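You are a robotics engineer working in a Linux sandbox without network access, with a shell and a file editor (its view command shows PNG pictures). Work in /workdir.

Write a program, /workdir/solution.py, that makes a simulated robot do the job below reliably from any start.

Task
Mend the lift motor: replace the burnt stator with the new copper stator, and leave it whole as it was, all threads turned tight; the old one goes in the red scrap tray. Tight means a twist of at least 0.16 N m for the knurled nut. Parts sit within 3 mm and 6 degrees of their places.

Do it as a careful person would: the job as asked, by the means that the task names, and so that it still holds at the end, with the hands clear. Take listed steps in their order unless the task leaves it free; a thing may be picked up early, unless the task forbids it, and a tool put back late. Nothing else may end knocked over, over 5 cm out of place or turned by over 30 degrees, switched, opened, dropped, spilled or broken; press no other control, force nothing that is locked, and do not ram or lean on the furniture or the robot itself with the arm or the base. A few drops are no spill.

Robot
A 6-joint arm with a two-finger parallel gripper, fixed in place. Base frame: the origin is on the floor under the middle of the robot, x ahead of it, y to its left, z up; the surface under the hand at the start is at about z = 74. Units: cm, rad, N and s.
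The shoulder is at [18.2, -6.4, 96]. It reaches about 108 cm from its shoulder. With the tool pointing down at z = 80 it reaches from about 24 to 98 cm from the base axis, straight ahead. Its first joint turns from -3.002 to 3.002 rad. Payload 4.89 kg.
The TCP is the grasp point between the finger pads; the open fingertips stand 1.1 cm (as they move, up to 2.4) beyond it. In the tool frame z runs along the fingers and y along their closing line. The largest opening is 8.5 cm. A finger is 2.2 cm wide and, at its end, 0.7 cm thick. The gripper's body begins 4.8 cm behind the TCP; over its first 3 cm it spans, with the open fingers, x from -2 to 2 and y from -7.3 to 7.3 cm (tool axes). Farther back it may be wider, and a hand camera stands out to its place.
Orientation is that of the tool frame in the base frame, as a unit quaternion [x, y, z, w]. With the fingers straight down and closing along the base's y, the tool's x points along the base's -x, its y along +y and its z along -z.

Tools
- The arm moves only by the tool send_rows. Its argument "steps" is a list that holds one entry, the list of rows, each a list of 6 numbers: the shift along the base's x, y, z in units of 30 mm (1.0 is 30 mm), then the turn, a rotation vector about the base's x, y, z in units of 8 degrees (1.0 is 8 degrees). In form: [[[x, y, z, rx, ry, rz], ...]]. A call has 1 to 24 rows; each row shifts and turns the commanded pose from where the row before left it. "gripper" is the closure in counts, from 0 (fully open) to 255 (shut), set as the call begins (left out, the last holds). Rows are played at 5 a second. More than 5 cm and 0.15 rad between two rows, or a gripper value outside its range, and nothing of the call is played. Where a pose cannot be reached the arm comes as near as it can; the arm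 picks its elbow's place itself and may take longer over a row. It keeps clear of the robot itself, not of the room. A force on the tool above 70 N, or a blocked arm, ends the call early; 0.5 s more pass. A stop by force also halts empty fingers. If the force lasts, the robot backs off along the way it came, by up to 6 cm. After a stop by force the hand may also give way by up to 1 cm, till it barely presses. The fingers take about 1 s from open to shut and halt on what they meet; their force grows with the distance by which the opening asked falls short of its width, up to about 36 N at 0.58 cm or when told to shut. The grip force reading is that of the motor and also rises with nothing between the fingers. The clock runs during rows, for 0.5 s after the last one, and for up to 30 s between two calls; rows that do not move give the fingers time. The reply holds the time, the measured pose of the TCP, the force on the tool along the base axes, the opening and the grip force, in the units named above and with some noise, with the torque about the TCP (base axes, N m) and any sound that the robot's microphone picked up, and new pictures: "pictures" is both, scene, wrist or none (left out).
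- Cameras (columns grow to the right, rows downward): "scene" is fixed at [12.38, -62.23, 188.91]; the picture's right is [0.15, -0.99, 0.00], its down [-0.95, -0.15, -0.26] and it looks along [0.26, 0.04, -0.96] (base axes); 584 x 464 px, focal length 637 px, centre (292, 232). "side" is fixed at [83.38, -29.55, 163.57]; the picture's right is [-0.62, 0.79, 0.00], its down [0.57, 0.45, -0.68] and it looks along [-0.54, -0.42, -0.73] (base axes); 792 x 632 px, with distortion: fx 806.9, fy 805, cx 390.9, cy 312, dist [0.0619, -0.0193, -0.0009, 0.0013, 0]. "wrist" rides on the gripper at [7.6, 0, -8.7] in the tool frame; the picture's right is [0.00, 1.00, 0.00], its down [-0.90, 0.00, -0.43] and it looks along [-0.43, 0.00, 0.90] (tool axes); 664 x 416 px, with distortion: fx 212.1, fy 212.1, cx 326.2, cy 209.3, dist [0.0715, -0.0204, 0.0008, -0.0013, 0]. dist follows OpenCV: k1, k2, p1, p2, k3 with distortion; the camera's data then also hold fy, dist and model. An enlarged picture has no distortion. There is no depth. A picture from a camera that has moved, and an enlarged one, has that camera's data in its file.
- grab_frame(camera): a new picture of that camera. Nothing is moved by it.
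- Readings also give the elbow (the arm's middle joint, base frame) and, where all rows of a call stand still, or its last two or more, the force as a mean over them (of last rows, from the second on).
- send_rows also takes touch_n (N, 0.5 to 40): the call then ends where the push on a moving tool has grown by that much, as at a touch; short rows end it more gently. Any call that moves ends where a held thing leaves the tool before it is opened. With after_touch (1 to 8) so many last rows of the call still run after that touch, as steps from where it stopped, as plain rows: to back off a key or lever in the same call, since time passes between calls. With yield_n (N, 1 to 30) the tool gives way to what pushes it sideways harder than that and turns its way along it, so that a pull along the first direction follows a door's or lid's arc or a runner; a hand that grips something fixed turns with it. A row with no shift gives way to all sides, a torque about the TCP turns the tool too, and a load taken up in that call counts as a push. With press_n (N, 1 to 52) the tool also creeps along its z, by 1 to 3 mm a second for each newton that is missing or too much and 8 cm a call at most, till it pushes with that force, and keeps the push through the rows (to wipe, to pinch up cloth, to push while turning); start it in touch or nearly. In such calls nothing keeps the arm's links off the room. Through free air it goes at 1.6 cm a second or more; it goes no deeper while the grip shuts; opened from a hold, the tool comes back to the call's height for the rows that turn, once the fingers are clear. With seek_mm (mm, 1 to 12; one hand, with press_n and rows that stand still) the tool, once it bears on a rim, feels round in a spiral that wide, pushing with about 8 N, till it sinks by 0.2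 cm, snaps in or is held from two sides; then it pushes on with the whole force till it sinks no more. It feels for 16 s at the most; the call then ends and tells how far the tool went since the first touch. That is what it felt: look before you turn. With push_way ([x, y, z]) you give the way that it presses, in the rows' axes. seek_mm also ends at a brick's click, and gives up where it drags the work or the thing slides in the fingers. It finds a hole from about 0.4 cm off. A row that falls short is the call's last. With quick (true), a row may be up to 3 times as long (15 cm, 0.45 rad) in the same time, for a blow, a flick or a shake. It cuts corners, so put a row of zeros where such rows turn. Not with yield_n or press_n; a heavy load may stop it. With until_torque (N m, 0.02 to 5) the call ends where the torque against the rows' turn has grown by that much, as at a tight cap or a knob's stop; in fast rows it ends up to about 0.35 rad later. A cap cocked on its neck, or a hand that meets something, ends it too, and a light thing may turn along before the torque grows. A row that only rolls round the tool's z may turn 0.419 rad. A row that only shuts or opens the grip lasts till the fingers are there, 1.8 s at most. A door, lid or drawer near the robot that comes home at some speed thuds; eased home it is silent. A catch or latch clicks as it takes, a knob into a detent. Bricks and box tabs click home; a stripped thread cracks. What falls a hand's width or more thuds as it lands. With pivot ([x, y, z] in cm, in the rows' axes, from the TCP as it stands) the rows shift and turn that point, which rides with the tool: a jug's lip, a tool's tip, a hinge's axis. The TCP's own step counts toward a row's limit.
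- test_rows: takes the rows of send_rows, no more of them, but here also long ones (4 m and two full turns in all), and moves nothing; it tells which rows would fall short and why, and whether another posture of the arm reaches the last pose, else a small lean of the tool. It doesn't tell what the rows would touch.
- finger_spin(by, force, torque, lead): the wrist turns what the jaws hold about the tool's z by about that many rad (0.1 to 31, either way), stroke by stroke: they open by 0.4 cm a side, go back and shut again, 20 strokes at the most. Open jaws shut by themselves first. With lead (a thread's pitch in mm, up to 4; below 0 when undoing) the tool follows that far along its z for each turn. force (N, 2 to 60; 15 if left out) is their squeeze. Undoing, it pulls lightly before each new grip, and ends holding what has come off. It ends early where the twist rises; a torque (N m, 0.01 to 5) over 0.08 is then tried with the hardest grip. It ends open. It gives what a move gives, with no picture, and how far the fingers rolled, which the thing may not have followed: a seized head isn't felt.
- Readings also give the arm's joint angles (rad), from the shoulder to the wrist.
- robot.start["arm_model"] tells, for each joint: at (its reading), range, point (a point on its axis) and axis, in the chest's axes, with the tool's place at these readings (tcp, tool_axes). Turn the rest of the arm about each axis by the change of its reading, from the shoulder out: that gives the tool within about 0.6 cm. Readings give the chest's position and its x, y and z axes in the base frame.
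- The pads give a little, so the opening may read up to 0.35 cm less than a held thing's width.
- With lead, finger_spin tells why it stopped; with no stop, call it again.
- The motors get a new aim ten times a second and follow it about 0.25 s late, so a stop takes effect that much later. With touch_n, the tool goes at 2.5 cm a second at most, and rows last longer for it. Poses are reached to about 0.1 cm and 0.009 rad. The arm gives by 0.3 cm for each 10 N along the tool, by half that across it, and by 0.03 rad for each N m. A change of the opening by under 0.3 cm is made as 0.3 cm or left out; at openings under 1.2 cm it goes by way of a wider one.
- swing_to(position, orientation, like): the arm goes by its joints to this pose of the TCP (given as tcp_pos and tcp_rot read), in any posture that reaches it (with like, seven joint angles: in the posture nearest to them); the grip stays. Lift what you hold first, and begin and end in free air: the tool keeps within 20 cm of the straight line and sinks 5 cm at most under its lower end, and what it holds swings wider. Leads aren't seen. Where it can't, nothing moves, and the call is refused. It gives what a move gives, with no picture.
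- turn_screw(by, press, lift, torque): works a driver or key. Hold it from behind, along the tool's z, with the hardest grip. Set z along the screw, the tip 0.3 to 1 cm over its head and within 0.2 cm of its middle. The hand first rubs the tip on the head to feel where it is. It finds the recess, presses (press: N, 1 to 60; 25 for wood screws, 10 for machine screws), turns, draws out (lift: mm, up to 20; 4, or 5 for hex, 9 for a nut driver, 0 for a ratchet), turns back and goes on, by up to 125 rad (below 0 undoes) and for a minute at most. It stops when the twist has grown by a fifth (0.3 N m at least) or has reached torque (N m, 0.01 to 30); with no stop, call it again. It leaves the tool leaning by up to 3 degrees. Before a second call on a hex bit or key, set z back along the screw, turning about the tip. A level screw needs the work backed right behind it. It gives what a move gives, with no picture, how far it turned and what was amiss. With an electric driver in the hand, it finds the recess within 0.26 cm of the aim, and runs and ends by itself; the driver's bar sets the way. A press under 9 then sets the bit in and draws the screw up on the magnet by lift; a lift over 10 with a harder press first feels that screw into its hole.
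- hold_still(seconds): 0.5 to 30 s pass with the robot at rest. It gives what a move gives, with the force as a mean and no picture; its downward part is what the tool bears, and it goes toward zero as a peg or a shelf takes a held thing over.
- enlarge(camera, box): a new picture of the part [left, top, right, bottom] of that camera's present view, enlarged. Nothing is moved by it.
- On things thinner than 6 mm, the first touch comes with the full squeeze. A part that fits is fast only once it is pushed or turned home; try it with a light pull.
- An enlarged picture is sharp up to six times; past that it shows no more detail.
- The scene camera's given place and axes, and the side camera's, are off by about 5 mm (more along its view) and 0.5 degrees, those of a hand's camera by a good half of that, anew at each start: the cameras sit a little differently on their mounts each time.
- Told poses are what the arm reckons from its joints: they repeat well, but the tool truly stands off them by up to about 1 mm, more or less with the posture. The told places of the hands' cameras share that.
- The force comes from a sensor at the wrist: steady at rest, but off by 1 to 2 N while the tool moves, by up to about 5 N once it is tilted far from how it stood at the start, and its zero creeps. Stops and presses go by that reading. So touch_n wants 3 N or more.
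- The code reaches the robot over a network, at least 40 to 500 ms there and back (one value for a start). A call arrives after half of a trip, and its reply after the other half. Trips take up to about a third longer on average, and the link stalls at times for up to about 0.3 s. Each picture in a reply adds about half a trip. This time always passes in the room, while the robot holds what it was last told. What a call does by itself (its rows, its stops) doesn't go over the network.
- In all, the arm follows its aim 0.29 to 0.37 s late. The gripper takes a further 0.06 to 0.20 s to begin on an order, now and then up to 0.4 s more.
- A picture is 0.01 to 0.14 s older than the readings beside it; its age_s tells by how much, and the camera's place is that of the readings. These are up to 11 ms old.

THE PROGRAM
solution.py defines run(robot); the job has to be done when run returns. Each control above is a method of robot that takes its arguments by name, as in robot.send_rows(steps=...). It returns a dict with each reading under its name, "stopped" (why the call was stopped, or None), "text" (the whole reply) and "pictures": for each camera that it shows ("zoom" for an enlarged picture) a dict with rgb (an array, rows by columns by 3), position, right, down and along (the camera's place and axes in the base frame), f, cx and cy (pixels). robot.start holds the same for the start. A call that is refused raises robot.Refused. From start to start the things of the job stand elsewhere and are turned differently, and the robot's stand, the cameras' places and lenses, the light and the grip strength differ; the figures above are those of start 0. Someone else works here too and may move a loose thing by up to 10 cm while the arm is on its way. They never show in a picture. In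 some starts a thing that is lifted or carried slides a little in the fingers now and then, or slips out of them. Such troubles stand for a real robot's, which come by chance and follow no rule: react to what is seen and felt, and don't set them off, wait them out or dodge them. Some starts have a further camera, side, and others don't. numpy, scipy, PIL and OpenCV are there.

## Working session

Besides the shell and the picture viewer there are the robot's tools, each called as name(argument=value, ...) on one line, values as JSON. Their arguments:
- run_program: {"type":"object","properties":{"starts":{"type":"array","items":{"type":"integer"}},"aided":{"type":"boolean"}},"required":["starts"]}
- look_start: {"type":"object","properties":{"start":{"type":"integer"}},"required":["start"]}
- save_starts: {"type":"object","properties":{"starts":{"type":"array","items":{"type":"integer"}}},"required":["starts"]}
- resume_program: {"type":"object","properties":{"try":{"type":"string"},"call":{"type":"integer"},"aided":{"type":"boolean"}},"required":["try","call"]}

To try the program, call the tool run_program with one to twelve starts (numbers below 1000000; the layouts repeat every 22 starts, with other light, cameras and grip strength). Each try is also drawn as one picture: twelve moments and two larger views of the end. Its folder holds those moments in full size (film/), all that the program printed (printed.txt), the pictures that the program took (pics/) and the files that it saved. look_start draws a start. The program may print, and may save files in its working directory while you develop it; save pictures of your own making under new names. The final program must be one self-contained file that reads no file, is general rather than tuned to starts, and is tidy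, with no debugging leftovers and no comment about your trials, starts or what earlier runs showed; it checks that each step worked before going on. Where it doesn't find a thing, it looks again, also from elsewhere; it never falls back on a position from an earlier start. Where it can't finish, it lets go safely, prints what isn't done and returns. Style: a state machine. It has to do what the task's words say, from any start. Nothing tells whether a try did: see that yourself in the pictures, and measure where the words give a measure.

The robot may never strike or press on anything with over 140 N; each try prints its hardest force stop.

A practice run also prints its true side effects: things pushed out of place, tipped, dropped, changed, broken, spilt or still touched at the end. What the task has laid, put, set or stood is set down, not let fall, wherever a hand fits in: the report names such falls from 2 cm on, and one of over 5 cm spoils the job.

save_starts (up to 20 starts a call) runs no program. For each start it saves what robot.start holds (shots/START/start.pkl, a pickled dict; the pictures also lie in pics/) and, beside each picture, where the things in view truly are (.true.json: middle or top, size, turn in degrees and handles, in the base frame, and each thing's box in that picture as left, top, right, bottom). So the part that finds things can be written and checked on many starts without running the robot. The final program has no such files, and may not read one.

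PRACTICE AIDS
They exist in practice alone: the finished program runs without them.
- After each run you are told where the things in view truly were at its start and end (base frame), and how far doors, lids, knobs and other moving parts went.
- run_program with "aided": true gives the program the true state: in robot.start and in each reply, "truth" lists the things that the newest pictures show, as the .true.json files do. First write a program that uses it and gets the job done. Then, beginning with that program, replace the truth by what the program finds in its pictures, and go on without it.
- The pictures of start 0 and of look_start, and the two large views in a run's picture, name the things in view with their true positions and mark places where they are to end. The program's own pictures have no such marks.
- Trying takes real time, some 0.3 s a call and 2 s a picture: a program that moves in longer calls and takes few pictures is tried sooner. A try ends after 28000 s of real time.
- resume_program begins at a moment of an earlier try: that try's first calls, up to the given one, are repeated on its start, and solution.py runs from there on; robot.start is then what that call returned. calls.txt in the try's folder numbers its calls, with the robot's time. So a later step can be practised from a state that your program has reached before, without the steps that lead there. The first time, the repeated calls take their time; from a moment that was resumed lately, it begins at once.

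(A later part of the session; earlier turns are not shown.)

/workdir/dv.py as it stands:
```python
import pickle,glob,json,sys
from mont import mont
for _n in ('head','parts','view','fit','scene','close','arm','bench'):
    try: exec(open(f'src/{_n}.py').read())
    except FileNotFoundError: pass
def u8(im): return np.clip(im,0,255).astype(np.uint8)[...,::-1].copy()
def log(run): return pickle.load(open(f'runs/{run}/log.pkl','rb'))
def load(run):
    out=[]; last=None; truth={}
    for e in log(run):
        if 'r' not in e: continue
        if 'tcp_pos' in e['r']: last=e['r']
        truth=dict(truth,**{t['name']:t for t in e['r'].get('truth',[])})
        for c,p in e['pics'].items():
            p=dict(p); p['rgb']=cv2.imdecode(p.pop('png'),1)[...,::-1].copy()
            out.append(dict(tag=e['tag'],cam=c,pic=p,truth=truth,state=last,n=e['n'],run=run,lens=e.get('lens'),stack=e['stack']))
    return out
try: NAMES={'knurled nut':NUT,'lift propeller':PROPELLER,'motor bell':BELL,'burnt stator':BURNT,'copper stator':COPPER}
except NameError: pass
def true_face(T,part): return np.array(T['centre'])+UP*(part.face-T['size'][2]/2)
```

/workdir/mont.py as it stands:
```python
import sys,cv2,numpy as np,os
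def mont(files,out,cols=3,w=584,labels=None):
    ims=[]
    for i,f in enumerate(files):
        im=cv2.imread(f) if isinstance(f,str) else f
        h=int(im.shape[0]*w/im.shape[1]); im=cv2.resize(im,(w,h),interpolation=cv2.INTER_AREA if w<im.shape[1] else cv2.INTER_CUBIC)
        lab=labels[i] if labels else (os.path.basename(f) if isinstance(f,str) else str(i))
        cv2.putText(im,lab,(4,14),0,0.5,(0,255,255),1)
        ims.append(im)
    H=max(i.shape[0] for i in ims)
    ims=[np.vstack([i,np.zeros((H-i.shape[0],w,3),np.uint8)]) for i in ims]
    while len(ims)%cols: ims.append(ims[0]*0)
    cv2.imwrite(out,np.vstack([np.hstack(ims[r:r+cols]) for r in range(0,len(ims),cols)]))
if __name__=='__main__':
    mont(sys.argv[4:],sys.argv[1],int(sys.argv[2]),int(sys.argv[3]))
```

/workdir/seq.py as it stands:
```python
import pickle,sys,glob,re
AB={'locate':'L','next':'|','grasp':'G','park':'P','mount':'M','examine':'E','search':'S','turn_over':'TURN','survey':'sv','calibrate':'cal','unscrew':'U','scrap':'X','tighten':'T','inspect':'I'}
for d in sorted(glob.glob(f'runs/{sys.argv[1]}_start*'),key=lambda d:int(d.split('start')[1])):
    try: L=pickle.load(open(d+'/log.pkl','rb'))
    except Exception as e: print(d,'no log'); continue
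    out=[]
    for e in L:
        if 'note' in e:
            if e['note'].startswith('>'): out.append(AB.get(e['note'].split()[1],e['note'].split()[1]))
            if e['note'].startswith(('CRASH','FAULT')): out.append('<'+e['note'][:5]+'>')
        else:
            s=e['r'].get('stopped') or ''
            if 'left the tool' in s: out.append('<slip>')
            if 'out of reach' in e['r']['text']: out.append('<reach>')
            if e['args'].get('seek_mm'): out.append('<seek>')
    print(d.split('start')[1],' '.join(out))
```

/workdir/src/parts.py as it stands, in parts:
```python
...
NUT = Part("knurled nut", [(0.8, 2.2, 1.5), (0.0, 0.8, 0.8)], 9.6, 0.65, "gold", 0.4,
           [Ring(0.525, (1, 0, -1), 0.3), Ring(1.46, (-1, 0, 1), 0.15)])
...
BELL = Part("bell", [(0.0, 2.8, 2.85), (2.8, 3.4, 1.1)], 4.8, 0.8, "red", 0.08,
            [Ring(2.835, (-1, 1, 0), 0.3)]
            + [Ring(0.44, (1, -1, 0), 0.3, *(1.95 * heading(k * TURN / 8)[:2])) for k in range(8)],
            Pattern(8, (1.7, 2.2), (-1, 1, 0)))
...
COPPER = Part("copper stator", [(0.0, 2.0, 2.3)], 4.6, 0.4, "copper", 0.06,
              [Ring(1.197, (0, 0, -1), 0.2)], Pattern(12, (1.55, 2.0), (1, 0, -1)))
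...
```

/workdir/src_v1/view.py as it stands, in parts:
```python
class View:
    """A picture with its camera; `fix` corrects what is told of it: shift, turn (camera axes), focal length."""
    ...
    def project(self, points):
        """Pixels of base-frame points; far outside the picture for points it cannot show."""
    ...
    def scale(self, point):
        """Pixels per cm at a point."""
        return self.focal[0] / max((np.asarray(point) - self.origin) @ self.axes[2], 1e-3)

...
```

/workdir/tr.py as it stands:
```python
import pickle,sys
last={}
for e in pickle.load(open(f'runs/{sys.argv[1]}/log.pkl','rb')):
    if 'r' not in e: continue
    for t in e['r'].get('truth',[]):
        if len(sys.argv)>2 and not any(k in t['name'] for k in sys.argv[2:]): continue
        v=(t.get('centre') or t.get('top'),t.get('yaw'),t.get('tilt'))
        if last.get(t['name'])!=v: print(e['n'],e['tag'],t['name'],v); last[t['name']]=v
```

run_program(starts=[1,3,4,6,7,8,9,10,11,13,16,19], aided=true)

```text
start 1: the program ran to its end; ended at 729 s after 283 calls; force stops 0; side effects: none; picture: runs/018_start1/film.png
truly, at the start (base frame, cm): copper stator middle [60.9, -58.9, 75.0], turned -165.0 degrees; motor bell middle [48.0, -65.5, 80.5], turned 180.0 degrees; lift propeller middle [48.0, -65.5, 82.9], turned 180.0 degrees; knurled nut middle [48.0, -65.5, 84.7], turned 180.0 degrees; red scrap tray top [27.9, -59.7, 74.4], turned -164.0 degrees
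truly, at the end (base frame, cm): copper stator middle [60.9, -58.9, 75.0], turned -165.0 degrees; motor bell middle [48.0, -65.5, 80.5], turned 180.0 degrees; lift propeller middle [48.0, -65.5, 82.9], turned 180.0 degrees; knurled nut middle [47.5, -51.6, 75.1], turned -14.0 degrees; red scrap tray top [27.9, -59.7, 74.4], turned -164.0 degrees; scrap tray middle [27.9, -59.7, 75.2], turned -164.0 degrees; leaflet middle [52.9, -88.4, 87.3], turned -179.0 degrees
The knurled nut slipped out of the fingers.
The knurled nut slipped out of the fingers.
Stopped: EXAMINE keeps failing. Not done: park the knurled nut, park the propeller, park the bell, scrap the burnt stator, mount the copper stator, mount the bell, mount the propeller, mount the knurled nut.

start 3: the program ran to its end; ended at 1117 s after 589 calls; force stops 0; side effects: mo nut on the floor; picture: runs/018_start3/film.png
truly, at the start (base frame, cm): copper stator middle [51.9, -63.6, 75.0], turned -51.0 degrees; motor bell middle [38.0, -65.5, 80.5], turned 180.0 degrees; lift propeller middle [38.0, -65.5, 82.9], turned 180.0 degrees; knurled nut middle [38.0, -65.5, 84.7], turned 180.0 degrees; red scrap tray top [20.0, -58.8, 74.4], turned -165.0 degrees; scrap tray middle [20.0, -58.8, 75.2], turned -165.0 degrees
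truly, at the end (base frame, cm): motor bell middle [38.0, -65.5, 80.5], turned -179.0 degrees; lift propeller middle [38.0, -65.5, 82.9], turned 180.0 degrees; knurled nut middle [45.5, 118.7, 1.5], turned -81.0 degrees; burnt stator middle [20.0, -58.9, 75.4], turned 147.0 degrees; red scrap tray top [20.0, -58.8, 74.4], turned -165.0 degrees; scrap tray middle [20.0, -58.8, 75.2], turned -165.0 degrees; leaflet middle [48.9, -87.5, 87.3], turned -164.0 degrees
The bell slipped out of the fingers.
The bell slipped out of the fingers.
The knurled nut slipped out of the fingers.
Stopped: EXAMINE keeps failing. Not done: mount the knurled nut.

start 4: the program ran to its end; ended at 715 s after 220 calls; force stops 0; side effects: none; picture: runs/018_start4/film.png
truly, at the start (base frame, cm): copper stator middle [61.0, -56.2, 75.0], turned 172.0 degrees; motor bell middle [43.0, -65.5, 80.5], turned 180.0 degrees; lift propeller middle [43.0, -65.5, 82.9], turned 180.0 degrees; knurled nut middle [43.0, -65.5, 84.7], turned 180.0 degrees; red scrap tray top [26.6, -59.0, 74.4], turned -175.0 degrees; scrap tray middle [26.6, -59.0, 75.2], turned -175.0 degrees
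truly, at the end (base frame, cm): copper stator middle [43.0, -65.5, 79.6], turned 179.0 degrees; motor bell middle [43.0, -65.5, 80.5], turned 180.0 degrees; lift propeller middle [42.9, -65.5, 82.9], turned 0.0 degrees; knurled nut middle [43.0, -65.5, 84.7], turned 119.0 degrees; burnt stator middle [26.5, -58.9, 75.4], turned 141.0 degrees; red scrap tray top [26.6, -59.0, 74.4], turned -175.0 degrees; scrap tray middle [26.6, -59.0, 75.2], turned -175.0 degrees
The propeller slipped out of the fingers.
The motor is mended, its nut is tight, and the burnt stator lies in the scrap tray.

start 6: the program ran to its end; ended at 498 s after 177 calls; force stops 0; side effects: none; picture: runs/018_start6/film.png
truly, at the start (base frame, cm): copper stator middle [69.8, -60.6, 75.0], turned -93.0 degrees; motor bell middle [48.0, -65.5, 80.5], turned 180.0 degrees; lift propeller middle [48.0, -65.5, 82.9], turned 180.0 degrees; knurled nut middle [48.0, -65.5, 84.7], turned 180.0 degrees; red scrap tray top [25.3, -60.7, 74.4], turned -179.0 degrees; scrap tray middle [25.3, -60.7, 75.2], turned -179.0 degrees
truly, at the end (base frame, cm): copper stator middle [69.8, -60.6, 75.0], turned -93.0 degrees; motor bell middle [80.1, -39.5, 75.7], turned 147.0 degrees; lift propeller middle [47.7, -41.1, 74.7], turned -103.0 degrees; knurled nut middle [47.9, -51.6, 75.1], turned 166.0 degrees; burnt stator middle [48.0, -65.5, 79.6], turned -180.0 degrees; red scrap tray top [25.3, -60.7, 74.4], turned -179.0 degrees; scrap tray middle [25.3, -60.7, 75.2], turned -179.0 degrees; leaflet middle [58.9, -88.8, 87.3], turned 165.0 degrees
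The bell slipped out of the fingers.
The bell slipped out of the fingers.
The arm was held up: out of reach
The arm was held up: out of reach
The arm was held up: out of reach
Stopped: the arm is held up: out of reach. Not done: park the bell, scrap the burnt stator, mount the copper stator, mount the bell, mount the propeller, mount the knurled nut.

start 7: the program ran to its end; ended at 937 s after 428 calls; force stops 0; side effects: none; picture: runs/018_start7/film.png
truly, at the start (base frame, cm): copper stator middle [57.7, -69.3, 75.0], turned -81.0 degrees; motor bell middle [48.0, -65.5, 80.5], turned 180.0 degrees; lift propeller middle [48.0, -65.5, 82.9], turned 180.0 degrees; knurled nut middle [48.0, -65.5, 84.7], turned 180.0 degrees; red scrap tray top [35.4, -69.6, 74.4], turned 177.0 degrees; blade carton middle [-2.0, -80.5, 77.0], turned 90.0 degrees
truly, at the end (base frame, cm): copper stator middle [48.0, -65.6, 79.6], turned -90.0 degrees; motor bell middle [47.9, -65.5, 80.5], turned -45.0 degrees; lift propeller middle [47.9, -65.5, 82.9], turned 180.0 degrees; knurled nut middle [6.2, -59.2, 75.5], turned 8.0 degrees; burnt stator middle [35.6, -69.7, 75.4], turned -141.0 degrees; red scrap tray top [35.4, -69.6, 74.4], turned 177.0 degrees; scrap tray middle [35.4, -69.6, 75.2], turned 177.0 degrees
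The bell slipped out of the fingers.
Stopped: EXAMINE keeps failing. Not done: mount the knurled nut.

start 8: the program ran to its end; ended at 760 s after 320 calls; force stops 0; side effects: none; picture: runs/018_start8/film.png
truly, at the start (base frame, cm): copper stator middle [60.9, -54.4, 75.0], turned 121.0 degrees; motor bell middle [48.0, -65.5, 80.5], turned 180.0 degrees; lift propeller middle [48.0, -65.5, 82.9], turned 180.0 degrees; knurled nut middle [48.0, -65.5, 84.7], turned 180.0 degrees; red scrap tray top [36.2, -57.4, 74.4], turned -143.0 degrees; scrap tray middle [36.2, -57.4, 75.2], turned -143.0 degrees
truly, at the end (base frame, cm): copper stator middle [48.0, -65.6, 79.6], turned 112.0 degrees; motor bell middle [48.9, -64.4, 83.2], turned -167.0 degrees; lift propeller middle [49.5, -42.1, 74.7], turned -180.0 degrees; knurled nut middle [48.3, -51.1, 75.1], turned 166.0 degrees; burnt stator middle [36.3, -57.3, 75.4], turned 171.0 degrees; red scrap tray top [36.2, -57.4, 74.4], turned -143.0 degrees; scrap tray middle [36.2, -57.4, 75.2], turned -143.0 degrees; leaflet middle [46.9, -89.4, 87.3], turned 175.0 degrees
The bell slipped out of the fingers.
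Stopped: GRASP keeps failing. Not done: mount the bell, mount the propeller, mount the knurled nut.

start 9: the program ran to its end; ended at 800 s after 233 calls; force stops 0; side effects: none; picture: runs/018_start9/film.png
truly, at the start (base frame, cm): copper stator middle [47.9, -80.7, 75.0], turned 7.0 degrees; motor bell middle [38.0, -70.5, 80.5], turned 180.0 degrees; lift propeller middle [38.0, -70.5, 82.9], turned 180.0 degrees; knurled nut middle [38.0, -70.5, 84.7], turned 180.0 degrees; red scrap tray top [18.6, -72.4, 74.4], turned -155.0 degrees
truly, at the end (base frame, cm): 
The burnt stator slipped out of the fingers.
The motor is mended, its nut is tight, and the burnt stator lies in the scrap tray.

start 10: the program ran to its end; ended at 709 s after 217 calls; force stops 0; side effects: none; picture: runs/018_start10/film.png
truly, at the start (base frame, cm): copper stator middle [67.2, -70.5, 75.0], turned -148.0 degrees; motor bell middle [48.0, -65.5, 80.5], turned 180.0 degrees; lift propeller middle [48.0, -65.5, 82.9], turned 180.0 degrees; knurled nut middle [48.0, -65.5, 84.7], turned 180.0 degrees; red scrap tray top [27.4, -62.4, 74.4], turned -146.0 degrees; blade carton middle [-2.0, -80.5, 77.0], turned 90.0 degrees
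truly, at the end (base frame, cm): 
The copper stator slipped out of the fingers.
The copper stator slipped out of the fingers.
The motor is mended, its nut is tight, and the burnt stator lies in the scrap tray.

start 11: the program ran to its end; ended at 724 s after 204 calls; force stops 0; side effects: none; picture: runs/018_start11/film.png
truly, at the start (base frame, cm): copper stator middle [34.2, -70.4, 75.0], turned -35.0 degrees; motor bell middle [43.0, -70.5, 80.5], turned 180.0 degrees; lift propeller middle [43.0, -70.5, 82.9], turned 180.0 degrees; knurled nut middle [43.0, -70.5, 84.7], turned 180.0 degrees; red scrap tray top [21.0, -76.7, 74.4], turned 157.0 degrees
truly, at the end (base frame, cm): copper stator middle [43.1, -70.5, 79.6], turned -30.0 degrees; motor bell middle [43.1, -70.5, 80.5], turned -180.0 degrees; lift propeller middle [43.0, -70.5, 82.9], turned 180.0 degrees; knurled nut middle [43.0, -70.5, 84.7], turned 142.0 degrees; burnt stator middle [20.3, -76.5, 75.4], turned -39.0 degrees; red scrap tray top [21.0, -76.7, 74.4], turned 157.0 degrees; scrap tray middle [21.0, -76.7, 75.2], turned 157.0 degrees
The burnt stator slipped out of the fingers.
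The motor is mended, its nut is tight, and the burnt stator lies in the scrap tray.

start 13: the program ran to its end; ended at 1109 s after 497 calls; force stops 0; side effects: none; picture: runs/018_start13/film.png
truly, at the start (base frame, cm): copper stator middle [58.4, -77.8, 75.0], turned 116.0 degrees; motor bell middle [38.0, -80.5, 80.5], turned 180.0 degrees; lift propeller middle [38.0, -80.5, 82.9], turned 180.0 degrees; knurled nut middle [38.0, -80.5, 84.7], turned 180.0 degrees; red scrap tray top [16.9, -72.9, 74.4], turned -144.0 degrees; scrap tray middle [16.9, -72.9, 75.2], turned -144.0 degrees
truly, at the end (base frame, cm): copper stator middle [43.1, -79.7, 77.4], turned -94.0 degrees; motor bell middle [47.5, -66.1, 75.7], turned 180.0 degrees; lift propeller middle [39.0, -57.5, 74.7], turned 180.0 degrees; knurled nut middle [37.6, -66.6, 75.1], turned 179.0 degrees; burnt stator middle [16.9, -73.1, 75.4], turned 171.0 degrees; red scrap tray top [16.9, -72.9, 74.4], turned -144.0 degrees; scrap tray middle [16.9, -72.9, 75.2], turned -144.0 degrees
The copper stator slipped out of the fingers.
Stopped: EXAMINE keeps failing. Not done: mount the copper stator, mount the bell, mount the propeller, mount the knurled nut.

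start 16: the program ran to its end; ended at 965 s after 289 calls; force stops 0; side effects: none; picture: runs/018_start16/film.png
truly, at the start (base frame, cm): copper stator middle [66.1, -60.7, 75.0], turned -40.0 degrees; motor bell middle [53.0, -65.5, 80.5], turned 180.0 degrees; lift propeller middle [53.0, -65.5, 82.9], turned 180.0 degrees; knurled nut middle [53.0, -65.5, 84.7], turned 180.0 degrees; red scrap tray top [27.9, -65.9, 74.4], turned 159.0 degrees
truly, at the end (base frame, cm): copper stator middle [53.0, -65.5, 79.6], turned -30.0 degrees; motor bell middle [53.0, -65.5, 80.5], turned 90.0 degrees; lift propeller middle [52.9, -65.5, 82.9], turned -180.0 degrees; knurled nut middle [53.0, -65.5, 84.7], turned 165.0 degrees; burnt stator middle [27.9, -65.9, 75.4], turned -153.0 degrees; red scrap tray top [27.9, -66.0, 74.4], turned 159.0 degrees; scrap tray middle [27.9, -66.0, 75.2], turned 159.0 degrees
The bell slipped out of the fingers.
The motor is mended, its nut is tight, and the burnt stator lies in the scrap tray.

start 19: the program ran to its end; ended at 812 s after 281 calls; force stops 0; side effects: none; picture: runs/018_start19/film.png
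truly, at the start (base frame, cm): copper stator middle [68.8, 54.6, 75.0], turned 60.0 degrees; motor bell middle [65.5, 43.0, 80.5], turned -90.0 degrees; lift propeller middle [65.5, 43.0, 82.9], turned -90.0 degrees; knurled nut middle [65.5, 43.0, 84.7], turned -90.0 degrees; red scrap tray top [64.6, 28.6, 74.4], turned -58.0 degrees; blade carton middle [80.5, -7.0, 77.0], turned -180.0 degrees; scrap tray middle [64.6, 28.6, 75.2], turned -58.0 degrees
truly, at the end (base frame, cm): copper stator middle [68.8, 54.6, 75.0], turned 61.0 degrees; motor bell middle [65.5, 43.0, 80.5], turned -90.0 degrees; lift propeller middle [65.5, 43.0, 82.9], turned -89.0 degrees; knurled nut middle [47.4, 44.1, 75.1], turned -163.0 degrees; red scrap tray top [64.6, 28.6, 74.4], turned -58.0 degrees; scrap tray middle [64.6, 28.6, 75.2], turned -58.0 degrees
The knurled nut slipped out of the fingers.
Stopped: EXAMINE keeps failing. Not done: park the knurled nut, park the propeller, park the bell, scrap the burnt stator, mount the copper stator, mount the bell, mount the propeller, mount the knurled nut.
```

```bash
cd /workdir && python3 seq.py 018 | sed 's/sv cal | //; s/L G P L | /./g; s/L G U P L | /./; s/L G M L | /m/g'; cat > ev.py <<'EOF'
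import pickle,sys
run=sys.argv[1]; lo=int(sys.argv[2]) if len(sys.argv)>2 else None; N=int(sys.argv[3]) if len(sys.argv)>3 else 30
n=0; k=0; on=False
for e in pickle.load(open(f'runs/{run}/log.pkl','rb')):
    if 'note' in e:
        t=e['note']
        if t.startswith('FAULT') and not lo: on=True
        if lo and n>=lo: on=True
        if not on: continue
        if 'sight' in t and float(t.split(' q ')[1].split()[0])<0.4: continue
        if t.startswith('>'): t='> %d '%n+t[2:].split(' t ')[0]
        print(t[:175].replace('    ',' ')); k+=1
    else:
        n=e['n']; r=e['r']
        if lo and n>=lo: on=True
        if on and 'tcp_pos' in r and (r['stopped'] or 'out of reach' in r['text'] or e['stack'][0]=='grip'):
            print('   ',n,e['stack'][:2],r['tcp_pos'],'w',r['width'],(r['stopped'] or '')[:45],[l[38:120] for l in r['text'].split('\n') if 'out of reach' in l] or ''); k+=1
    if k>=N: break
EOF
python3 ev.py 018_start1 0 42
```

```text
1 L G U <FAULT> L E S L E G P <slip> L E G P L E G <slip> P L E G P L E G P L E G P L E G P L E G P L E G P L E G P L E G P L
3 ...L G X L | S mL G <slip> L G <slip> mmL G <FAULT> L E S L E S L E S L E S L E S L E S L E S L E S L E S L E S L E S L E S L
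4 .L G <FAULT> L E S L E G P L | .L G X L | S mmL G M <seek> L | L G M T L | I
6 ..L G P <slip> L E S L E G P L E TURN <slip> L E TURN <reach> L E TURN <reach> L E TURN <reach> L E TURN <reach>
7 ..L G <FAULT> L E G L E S L E G P L E TURN L E TURN L | L G X L | S mL G M <seek> L | mL E S L E G L E G L E G L E G L E G L E G L E G L E G L E G L E G L E G L
8 ...L G X L | S mL G <FAULT> L E G L E G L E G L E G L E G L E G L E G L E G L E G L E G L E G L E
9 ...L G <FAULT> L E S L E S L G X L | S L G P mmmL G M T L | I
10 ...L G X L | S L G P L G <slip> L G <FAULT> mmmL G M T L | I
11 ...L G <FAULT> L E G X L | S mL G M <seek> L | L G M <seek> L | L G M T L | I
13 ...L G X L | S L G L E G P L G <FAULT> L E S L E S L E S L E S L E S L E S L E S L E S L E S L E S L E S L
16 ...L G X L | S mL G <FAULT> L E S L E S L E S L E G P L E TURN L E TURN mmL G M T L | I
19 L G U <FAULT> L E S L E G P L E G P L E G P L E G P L E G P L E G P L E G P L E G P L E G P L E G P L E G P L
FAULT ['nut', 'park', 0, 12, 14, 70, 90]
> 44 locate knurled nut
> 47 examine knurled nut
 fit_outline None TRUE [60.7, -54.9, 75.1] yaw -33.0 tilt 180
> 53 search knurled nut
 find_loose [[60.5, -54.6, 75.4]] TRUE [60.7, -54.9, 75.1] yaw -33.0 tilt 180
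> 55 locate knurled nut
 sight [ 60.71 -54.95  75.66] [1.3 1.4] spin 0.0 q 0.79 TRUE [60.7, -54.9, 75.1] yaw -33.0 tilt 180
> 58 examine knurled nut
 sight [ 61.17 -54.86  76.1 ] [-2.5 -1.9] spin 0.0 q 0.79 TRUE [60.7, -54.9, 75.1] yaw -33.0 tilt 180
 sight [ 60.75 -54.8   75.8 ] [1.9 1.3] spin 0.0 q 0.8 TRUE [60.7, -54.9, 75.1] yaw -33.0 tilt 180
 sight [ 60.78 -55.09  75.66] [ 0.2 -0.4] spin 0.0 q 0.76 TRUE [60.7, -54.9, 75.1] yaw -33.0 tilt 180
 judge [ 60.88 -54.96  75.1 ] [-0.04 -0.03  1.  ] GRASP
> 64 grasp knurled nut
 choose_grasp [646.   0.] facing 360.5
    67 ['move', 'reach_round'] [60.94, -54.93, 76.09] w 5.04 stopped in row 6: the force on the tool chang 
    69 ['grip', 'take_hold'] [60.96, -54.94, 76.4] w 2.91  
> 70 park knurled nut
 spot [ 3.  14.5  0. ]
    72 ['move', 'set_down'] [51.18, -51.07, 81.56] w 0.0 stopped in row 5: the held thing left the too 
> 73 locate knurled nut
 sight [ 51.21 -51.04  75.49] [0.4 0.2] spin 0.0 q 0.78 TRUE [51.1, -50.9, 89.1] yaw -32.0 tilt 180
> 77 examine knurled nut
 sight [ 51.59 -50.99  75.84] [-0.9 -1.9] spin 0.0 q 0.79 TRUE [51.1, -50.9, 89.1] yaw -32.0 tilt 180
 sight [ 51.26 -50.91  75.57] [-2.1 -0.8] spin 0.0 q 0.84 TRUE [51.1, -50.9, 89.1] yaw -32.0 tilt 180
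 sight [ 51.22 -51.17  75.58] [-0.1 -0.8] spin 0.0 q 0.83 TRUE [51.1, -50.9, 89.1] yaw -32.0 tilt 180
 judge [ 51.34 -51.04  75.  ] [-0.02 -0.03  1.  ] GRASP
> 83 grasp knurled nut
 choose_grasp [360.   0.] facing 360.5
    87 ['grip', 'take_hold'] [51.33, -51.04, 76.36] w 3.0  
> 88 park knurled nut
 spot [-3.5 14.   0. ]
> 93 locate knurled nut
 sight [ 44.42 -51.69  75.47] [0.6 0.4] spin 0.0 q 0.79 TRUE [44.4, -51.6, 75.1] yaw -31.0 tilt 180
> 97 examine knurled nut
 sight [ 44.85 -51.62  76.08] [-0.7  0.6] spin 0.0 q 0.88 TRUE [44.4, -51.6, 75.1] yaw -31.0 tilt 180
 sight [ 44.49 -51.59  75.41] [-0.5 -0. ] spin 0.0 q 0.79 TRUE [44.4, -51.6, 75.1] yaw -31.0 tilt 180
 sight [ 44.46 -51.78  75.48] [ 0.8 -0.4] spin 0.0 q 0.82 TRUE [44.4, -51.6, 75.1] yaw -31.0 tilt 180
 judge [ 44.54 -51.68  75.04] [-0.01  0.01  1.  ] GRASP
> 103 grasp knurled nut
 choose_grasp [390.   0.] facing 360.5
    107 ['grip', 'take_hold'] [44.54, -51.73, 76.37] w 3.0 stopped in row 1: the held thing left the too 
```

```bash
cd /workdir && echo ---6; python3 ev.py 018_start6 100 30 | cut -c1-200; echo ---7; python3 tr.py 018_start7 nut | tail -12;  python3 ev.py 018_start7 245 22; echo ---8;  python3 ev.py 018_start8 0 22; python3 tr.py 018_start8 bell copper | tail -12
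```

```text
---6
    102 ['move', 'set_down'] [78.22, -42.1, 77.17] w 5.67 stopped in row 15: the force on the tool chan 
> 104 locate bell
> 108 examine bell
 fit_outline (array([ 78.11, -42.01,  77.13]), array([-0., -0.,  1.])) TRUE [78.1, -42.0, 75.7] yaw 166.0 tilt 180
 judge [ 78.12 -42.01  74.61] [-0. -0. -1.] TURN_OVER
> 114 turn_over bell
    118 ['grip', 'take_hold'] [78.61, -41.32, 76.64] w 5.67  
    121 ['move', 'set_down'] [77.62, -42.54, 82.55] w 1.27 stopped in row 1: the held thing left the too 
> 122 locate bell
> 127 examine bell
 fit_outline (array([ 80.11, -39.59,  77.14]), array([-0.01, -0.01,  1.  ])) TRUE [80.1, -39.5, 75.7] yaw 147.0 tilt 180
 judge [ 80.12 -39.57  74.61] [-0. -0. -1.] TURN_OVER
> 133 turn_over bell
    135 ['move', 'reach_round'] [83.45, -34.99, 80.53] w 7.72  [' arm can: row 8 (row 8: joint 3 at its end (1 is at the shoulder); short by 0.6 cm']
> 135 locate bell
> 140 examine bell
 fit_outline (array([ 80.06, -39.55,  77.08]), array([-0.03,  0.04,  1.  ])) TRUE [80.1, -39.5, 75.7] yaw 147.0 tilt 180
 judge [ 80.1  -39.61  74.61] [-0. -0. -1.] TURN_OVER
> 146 turn_over bell
    148 ['move', 'reach_round'] [83.39, -34.99, 80.53] w 7.72  [' arm can: row 8 (row 8: joint 3 at its end (1 is at the shoulder); short by 0.6 cm']
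> 148 locate bell
> 153 examine bell
 fit_outline (array([ 80.2 , -39.52,  77.14]), array([0.05, 0.05, 1.  ])) TRUE [80.1, -39.5, 75.7] yaw 147.0 tilt 180
 judge [ 80.13 -39.58  74.61] [-0. -0. -1.] TURN_OVER
> 159 turn_over bell
    161 ['move', 'reach_round'] [83.5, -34.96, 80.51] w 7.72  [' arm can: row 8 (row 8: joint 3 at its end (1 is at the shoulder); short by 0.6 cm']
> 161 locate bell
> 166 examine bell
 fit_outline (array([ 80.06, -39.56,  74.61]), array([-0.,  0., -1.])) TRUE [80.1, -39.5, 75.7] yaw 147.0 tilt 180
 judge [ 80.06 -39.56  74.61] [-0. -0. -1.] TURN_OVER
---7
0  knurled nut ([48.0, -65.5, 84.7], 180.0, 0)
32 unscrew knurled nut knurled nut ([48.0, -65.5, 85.0], -113.0, 0)
33 unscrew knurled nut knurled nut ([48.0, -65.5, 85.3], -114.0, 0)
34 unscrew knurled nut knurled nut ([48.0, -65.5, 86.0], -114.0, 0)
35 unscrew knurled nut knurled nut ([48.0, -65.5, 88.0], -114.0, 0)
36 unscrew knurled nut knurled nut ([48.0, -65.5, 88.4], -114.0, 0)
37 unscrew knurled nut knurled nut ([48.0, -65.5, 88.3], 166.0, 1)
38 park knurled nut knurled nut ([47.6, -51.5, 88.4], 166.0, 1)
39 park knurled nut knurled nut ([47.6, -51.5, 78.9], 166.0, 1)
40 park knurled nut knurled nut ([47.6, -51.5, 75.1], 166.0, 0)
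77 grasp bell knurled nut ([14.2, -58.0, 75.5], 8.0, 90)
78 grasp bell knurled nut ([6.2, -59.2, 75.5], 8.0, 90)
 sight [ 47.98 -65.44  83.58] [ 1.4 -0.1] spin 0.0 q 0.9 TRUE [47.9, -65.5, 82.9] yaw 180.0 tilt 0
 blade_spin 180.0 TRUE [47.9, -65.5, 82.9] yaw 180.0 tilt 0
 judge [ 48.07 -65.44  83.4 ] [0. 0. 1.] NEXT
> 248 next propeller
> 248 locate knurled nut
> 251 examine knurled nut
 fit_outline None TRUE [6.2, -59.2, 75.5] yaw 8.0 tilt 90
> 257 search knurled nut
 find_loose [[6.8, -59.1, 75.4]] TRUE [6.2, -59.2, 75.5] yaw 8.0 tilt 90
> 259 locate knurled nut
> 262 examine knurled nut
 sight [  6.73 -59.57  77.13] [-1.3 -9.7] spin 0.0 q 0.41 TRUE [6.2, -59.2, 75.5] yaw 8.0 tilt 90
 sight [  6.53 -58.89  77.83] [-15.9  11.1] spin 0.0 q 0.44 TRUE [6.2, -59.2, 75.5] yaw 8.0 tilt 90
 sight [  6.63 -59.47  76.62] [27.6 -8.1] spin 0.0 q 0.41 TRUE [6.2, -59.2, 75.5] yaw 8.0 tilt 90
 sight [  6.46 -59.32  76.55] [ 5.5 -2.6] spin 0.0 q 0.47 TRUE [6.2, -59.2, 75.5] yaw 8.0 tilt 90
 sight [  6.16 -59.3   76.19] [ -5.2 -23.1] spin 0.0 q 0.46 TRUE [6.2, -59.2, 75.5] yaw 8.0 tilt 90
 sight [  6.52 -58.92  77.69] [-14.9  13. ] spin 0.0 q 0.43 TRUE [6.2, -59.2, 75.5] yaw 8.0 tilt 90
 fit_outline (array([  6.45, -60.16,  75.48]), array([ 0.15, -0.99,  0.01])) TRUE [6.2, -59.2, 75.5] yaw 8.0 tilt 90
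 judge [  6.45 -60.16  75.48] [ 0.15 -0.99  0.01] GRASP
> 269 grasp knurled nut
 choose_grasp [-82.   0.] facing 361.0
    272 ['move', 'reach_round'] [6.39, -59.42, 82.05] w 5.0 stopped in row 2: the force on the tool chang 
---8
FAULT ['bell', 'mount', 1.5, 1.5, 16.5, 10, 90]
> 134 locate bell
> 137 examine bell
 sight [ 48.92 -63.8   83.87] [ 1.1 23.6] spin 22.45 q 0.41 TRUE [48.6, -64.3, 83.2] yaw -171.0 tilt 39
 sight [ 48.81 -64.02  83.42] [-12.1  10.2] spin 22.3 q 0.4 TRUE [48.6, -64.3, 83.2] yaw -171.0 tilt 39
 sight [ 48.82 -63.69  83.8 ] [20.6 22.1] spin 9.29 q 0.5 TRUE [48.6, -64.3, 83.2] yaw -171.0 tilt 39
 fit_outline (array([ 48.88, -63.79,  83.91]), array([0.32, 0.49, 0.81])) TRUE [48.6, -64.3, 83.2] yaw -171.0 tilt 39
 judge [ 48.43 -64.48  81.38] [-0. -0. -1.] GRASP
> 143 grasp bell
 choose_grasp [0. 0.] facing 361.0
    147 ['grip', 'take_hold'] [48.46, -64.5, 83.82] w 6.14  
> 149 locate bell
> 153 examine bell
 fit_outline (array([ 48.88, -63.79,  83.89]), array([0.26, 0.54, 0.8 ])) TRUE [48.7, -64.3, 83.2] yaw -170.0 tilt 39
 judge [ 48.51 -64.54  81.37] [-0. -0. -1.] GRASP
> 159 grasp bell
 choose_grasp [0. 0.] facing 361.0
    163 ['grip', 'take_hold'] [48.46, -64.5, 83.82] w 6.14  
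> 165 locate bell
> 169 examine bell
 sight [ 49.   -63.86  83.82] [-2.  24.1] spin -20.39 q 0.41 TRUE [48.8, -64.3, 83.2] yaw -169.0 tilt 39
 sight [ 49.11 -64.31  83.  ] [-4.3 22.7] spin -19.48 q 0.41 TRUE [48.8, -64.3, 83.2] yaw -169.0 tilt 39
128 grasp bell motor bell ([49.4, -64.1, 89.4], -179.0, 0)
129 grasp bell motor bell ([49.3, -64.0, 89.4], -179.0, 10)
131 grasp bell copper stator ([48.0, -65.5, 79.6], 119.0, 0)
131 grasp bell motor bell ([48.6, -64.3, 83.2], -171.0, 39)
147 grasp bell motor bell ([48.7, -64.3, 83.2], -170.0, 39)
163 grasp bell copper stator ([48.0, -65.6, 79.6], 119.0, 0)
163 grasp bell motor bell ([48.8, -64.3, 83.2], -169.0, 39)
179 grasp bell copper stator ([48.0, -65.6, 79.6], 116.0, 0)
179 grasp bell motor bell ([48.9, -64.4, 83.2], -167.0, 39)
195 grasp bell copper stator ([48.0, -65.6, 79.6], 114.0, 0)
211 grasp bell copper stator ([48.0, -65.6, 79.6], 113.0, 0)
259 grasp bell copper stator ([48.0, -65.6, 79.6], 112.0, 0)
```

```bash
cd /workdir && cat > ex.py <<'EOF'
from dv import *
def crop(e,part,half=5.5,size=220):
    T=e['truth'][[k for k,v in NAMES.items() if v is part][0]]; v=View(e['pic'],e['lens']); c=np.array(T['centre'])
    p=v.project(c); s=v.scale(c)*half
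    M=np.array([[size/2/s,0,size/2-p[0]*size/2/s],[0,size/2/s,size/2-p[1]*size/2/s]])
    im=cv2.warpAffine(u8(v.rgb),M,(size,size),flags=cv2.INTER_AREA if s>size/2 else cv2.INTER_LINEAR)
    cv2.putText(im,'%s n%d t%s'%(e['run'][4:],e['n'],T['tilt']),(2,12),0,0.4,(255,255,255),1); return im
def pick(run,lo,n=3,tag='examine'): return [e for e in load(run) if e['n']>=lo and e['cam']=='zoom' and e['tag'].startswith(tag)][:n]
EOF
python3 ev.py 018_start13 0 16; python3 ev.py 018_start9 0 16;  python3 ev.py 018_start16 0 22; python3 - <<'EOF'
from ex import *
ims=[crop(e,NUT,2.5) for e in pick('018_start1',77)]+[crop(e,NUT,2.5) for e in pick('017_start37',30,1,'locate knurled')]
ims+=[crop(e,NUT,2.5) for e in pick('018_start19',50,2)]
ims+=[crop(e,COPPER,6) for e in pick('018_start13',160)]+[crop(e,BELL,6) for e in pick('018_start8',137)]
ims+=[crop(e,NUT,12) for e in pick('018_start7',262)]+[crop(e,BELL,8) for e in pick('018_start16',150)]
mont(ims,'m.png',6,220)
EOF
```

```text
FAULT ['copper', 'mount', 2, -1, 16.5, 15, 90]
> 151 locate copper stator
> 154 examine copper stator
 fit_outline None TRUE [43.1, -79.7, 77.4] yaw -94.0 tilt 90
> 161 search copper stator
 find_loose [[38.3, -83.5, 75.5], [44.0, -79.3, 75.5]] TRUE [43.1, -79.7, 77.4] yaw -94.0 tilt 90
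> 163 locate copper stator
> 166 examine copper stator
 fit_outline None TRUE [43.1, -79.7, 77.4] yaw -94.0 tilt 90
> 173 search copper stator
 find_loose [[43.7, -80.7, 75.5]] TRUE [43.1, -79.7, 77.4] yaw -94.0 tilt 90
 find_loose [[44.4, -80.2, 75.5]] TRUE [43.1, -79.7, 77.4] yaw -94.0 tilt 90
 find_loose [[42.9, -80.4, 75.5], [38.1, -66.3, 75.5], [36.6, -83.7, 75.5]] TRUE [43.1, -79.7, 77.4] yaw -94.0 tilt 90
 find_loose [[43.6, -80.4, 75.5], [37.9, -66.6, 75.5]] TRUE [43.1, -79.7, 77.4] yaw -94.0 tilt 90
 find_loose [[42.9, -80.9, 75.5], [36.6, -84.2, 75.5]] TRUE [43.1, -79.7, 77.4] yaw -94.0 tilt 90
 find_loose [[45.5, -80.7, 75.5], [38.0, -66.9, 75.5], [38.9, -83.7, 75.5]] TRUE [43.1, -79.7, 77.4] yaw -94.0 tilt 90
FAULT ['burnt', 'scrap', -8, 10, 14, 70, 90]
> 98 locate burnt stator
> 101 examine burnt stator
 fit_outline None TRUE [25.1, -77.2, 75.0] yaw -154.0 tilt 180
> 108 search burnt stator
 find_loose [[38.3, -71.5, 75.4], [-6.4, -67.9, 75.4], [24.8, -75.1, 75.4], [-5.2, -75.4, 75.4]] TRUE [25.1, -77.2, 75.0] yaw -154.0 tilt 180
> 110 locate burnt stator
> 113 examine burnt stator
 fit_outline None TRUE [25.1, -77.2, 75.0] yaw -154.0 tilt 180
> 120 search burnt stator
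 find_loose [[38.2, -71.2, 75.4], [-6.5, -67.6, 75.4], [24.7, -75.1, 75.4], [-5.3, -75.1, 75.4]] TRUE [25.1, -77.2, 75.0] yaw -154.0 tilt 180
> 122 locate burnt stator
 find_tray (array([ 15.2, -73.2,  75.7]), 6) {'name': 'red scrap tray', 'top': [15.2, -73.3, 74.4], 'size': [10.0, 10.0], 'yaw': -173.0}
 sight [ 25.03 -77.23  76.17] [ 0.3 -0.2] spin -4.41 q 0.99 TRUE [25.1, -77.2, 75.0] yaw -154.0 tilt 180
 judge [ 25.09 -77.24  76.  ] [0. 0. 1.] GRASP
> 125 grasp burnt stator
FAULT ['bell', 'mount', -6, 10, 16.5, -60, 0]
> 134 locate bell
> 137 examine bell
 fit_outline None TRUE [45.2, -43.9, 75.7] yaw -109.0 tilt 180
> 143 search bell
 find_loose [[45.7, -42.7, 75.4], [25.9, -61.0, 75.4], [29.8, -71.2, 75.4], [34.0, -63.7, 75.4], [21.7, -68.5, 75.4]] TRUE [45.2, -43.9, 75.7] yaw -109.0 tilt 180
> 145 locate bell
> 148 examine bell
 fit_outline (array([ 24.27, -66.69,  77.98]), array([-0.56,  0.29,  0.78])) TRUE [45.2, -43.9, 75.7] yaw -109.0 tilt 180
> 155 search bell
 find_loose [[45.8, -42.6, 75.4], [32.9, -63.6, 75.4], [23.0, -68.7, 75.4], [30.8, -72.0, 75.4], [25.1, -60.3, 75.4]] TRUE [45.2, -43.9, 75.7] yaw -109.0 tilt 180
> 157 locate bell
> 160 examine bell
 fit_outline (array([ 29.69, -67.18,  80.13]), array([ 0.32,  0.09, -0.94])) TRUE [45.2, -43.9, 75.7] yaw -109.0 tilt 180
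> 167 search bell
 find_loose [[45.6, -42.6, 75.4], [33.0, -63.6, 75.4], [23.1, -68.4, 75.4], [25.2, -60.3, 75.4], [30.9, -72.0, 75.4], [53.4, -66.9, 75.4]] TRUE [45.2, -43.9, 75.7] yaw -109
 find_loose [[45.4, -44.3, 75.4], [34.6, -61.7, 75.4]] TRUE [45.2, -43.9, 75.7] yaw -109.0 tilt 180
> 170 locate bell
> 173 examine bell
 fit_outline (array([ 45.36, -43.66,  77.91]), array([-0.23, -0.2 ,  0.95])) TRUE [45.2, -43.9, 75.7] yaw -109.0 tilt 180
 judge [ 45.69 -43.38  75.18] [-0. -0. -1.] GRASP
> 179 grasp bell
```

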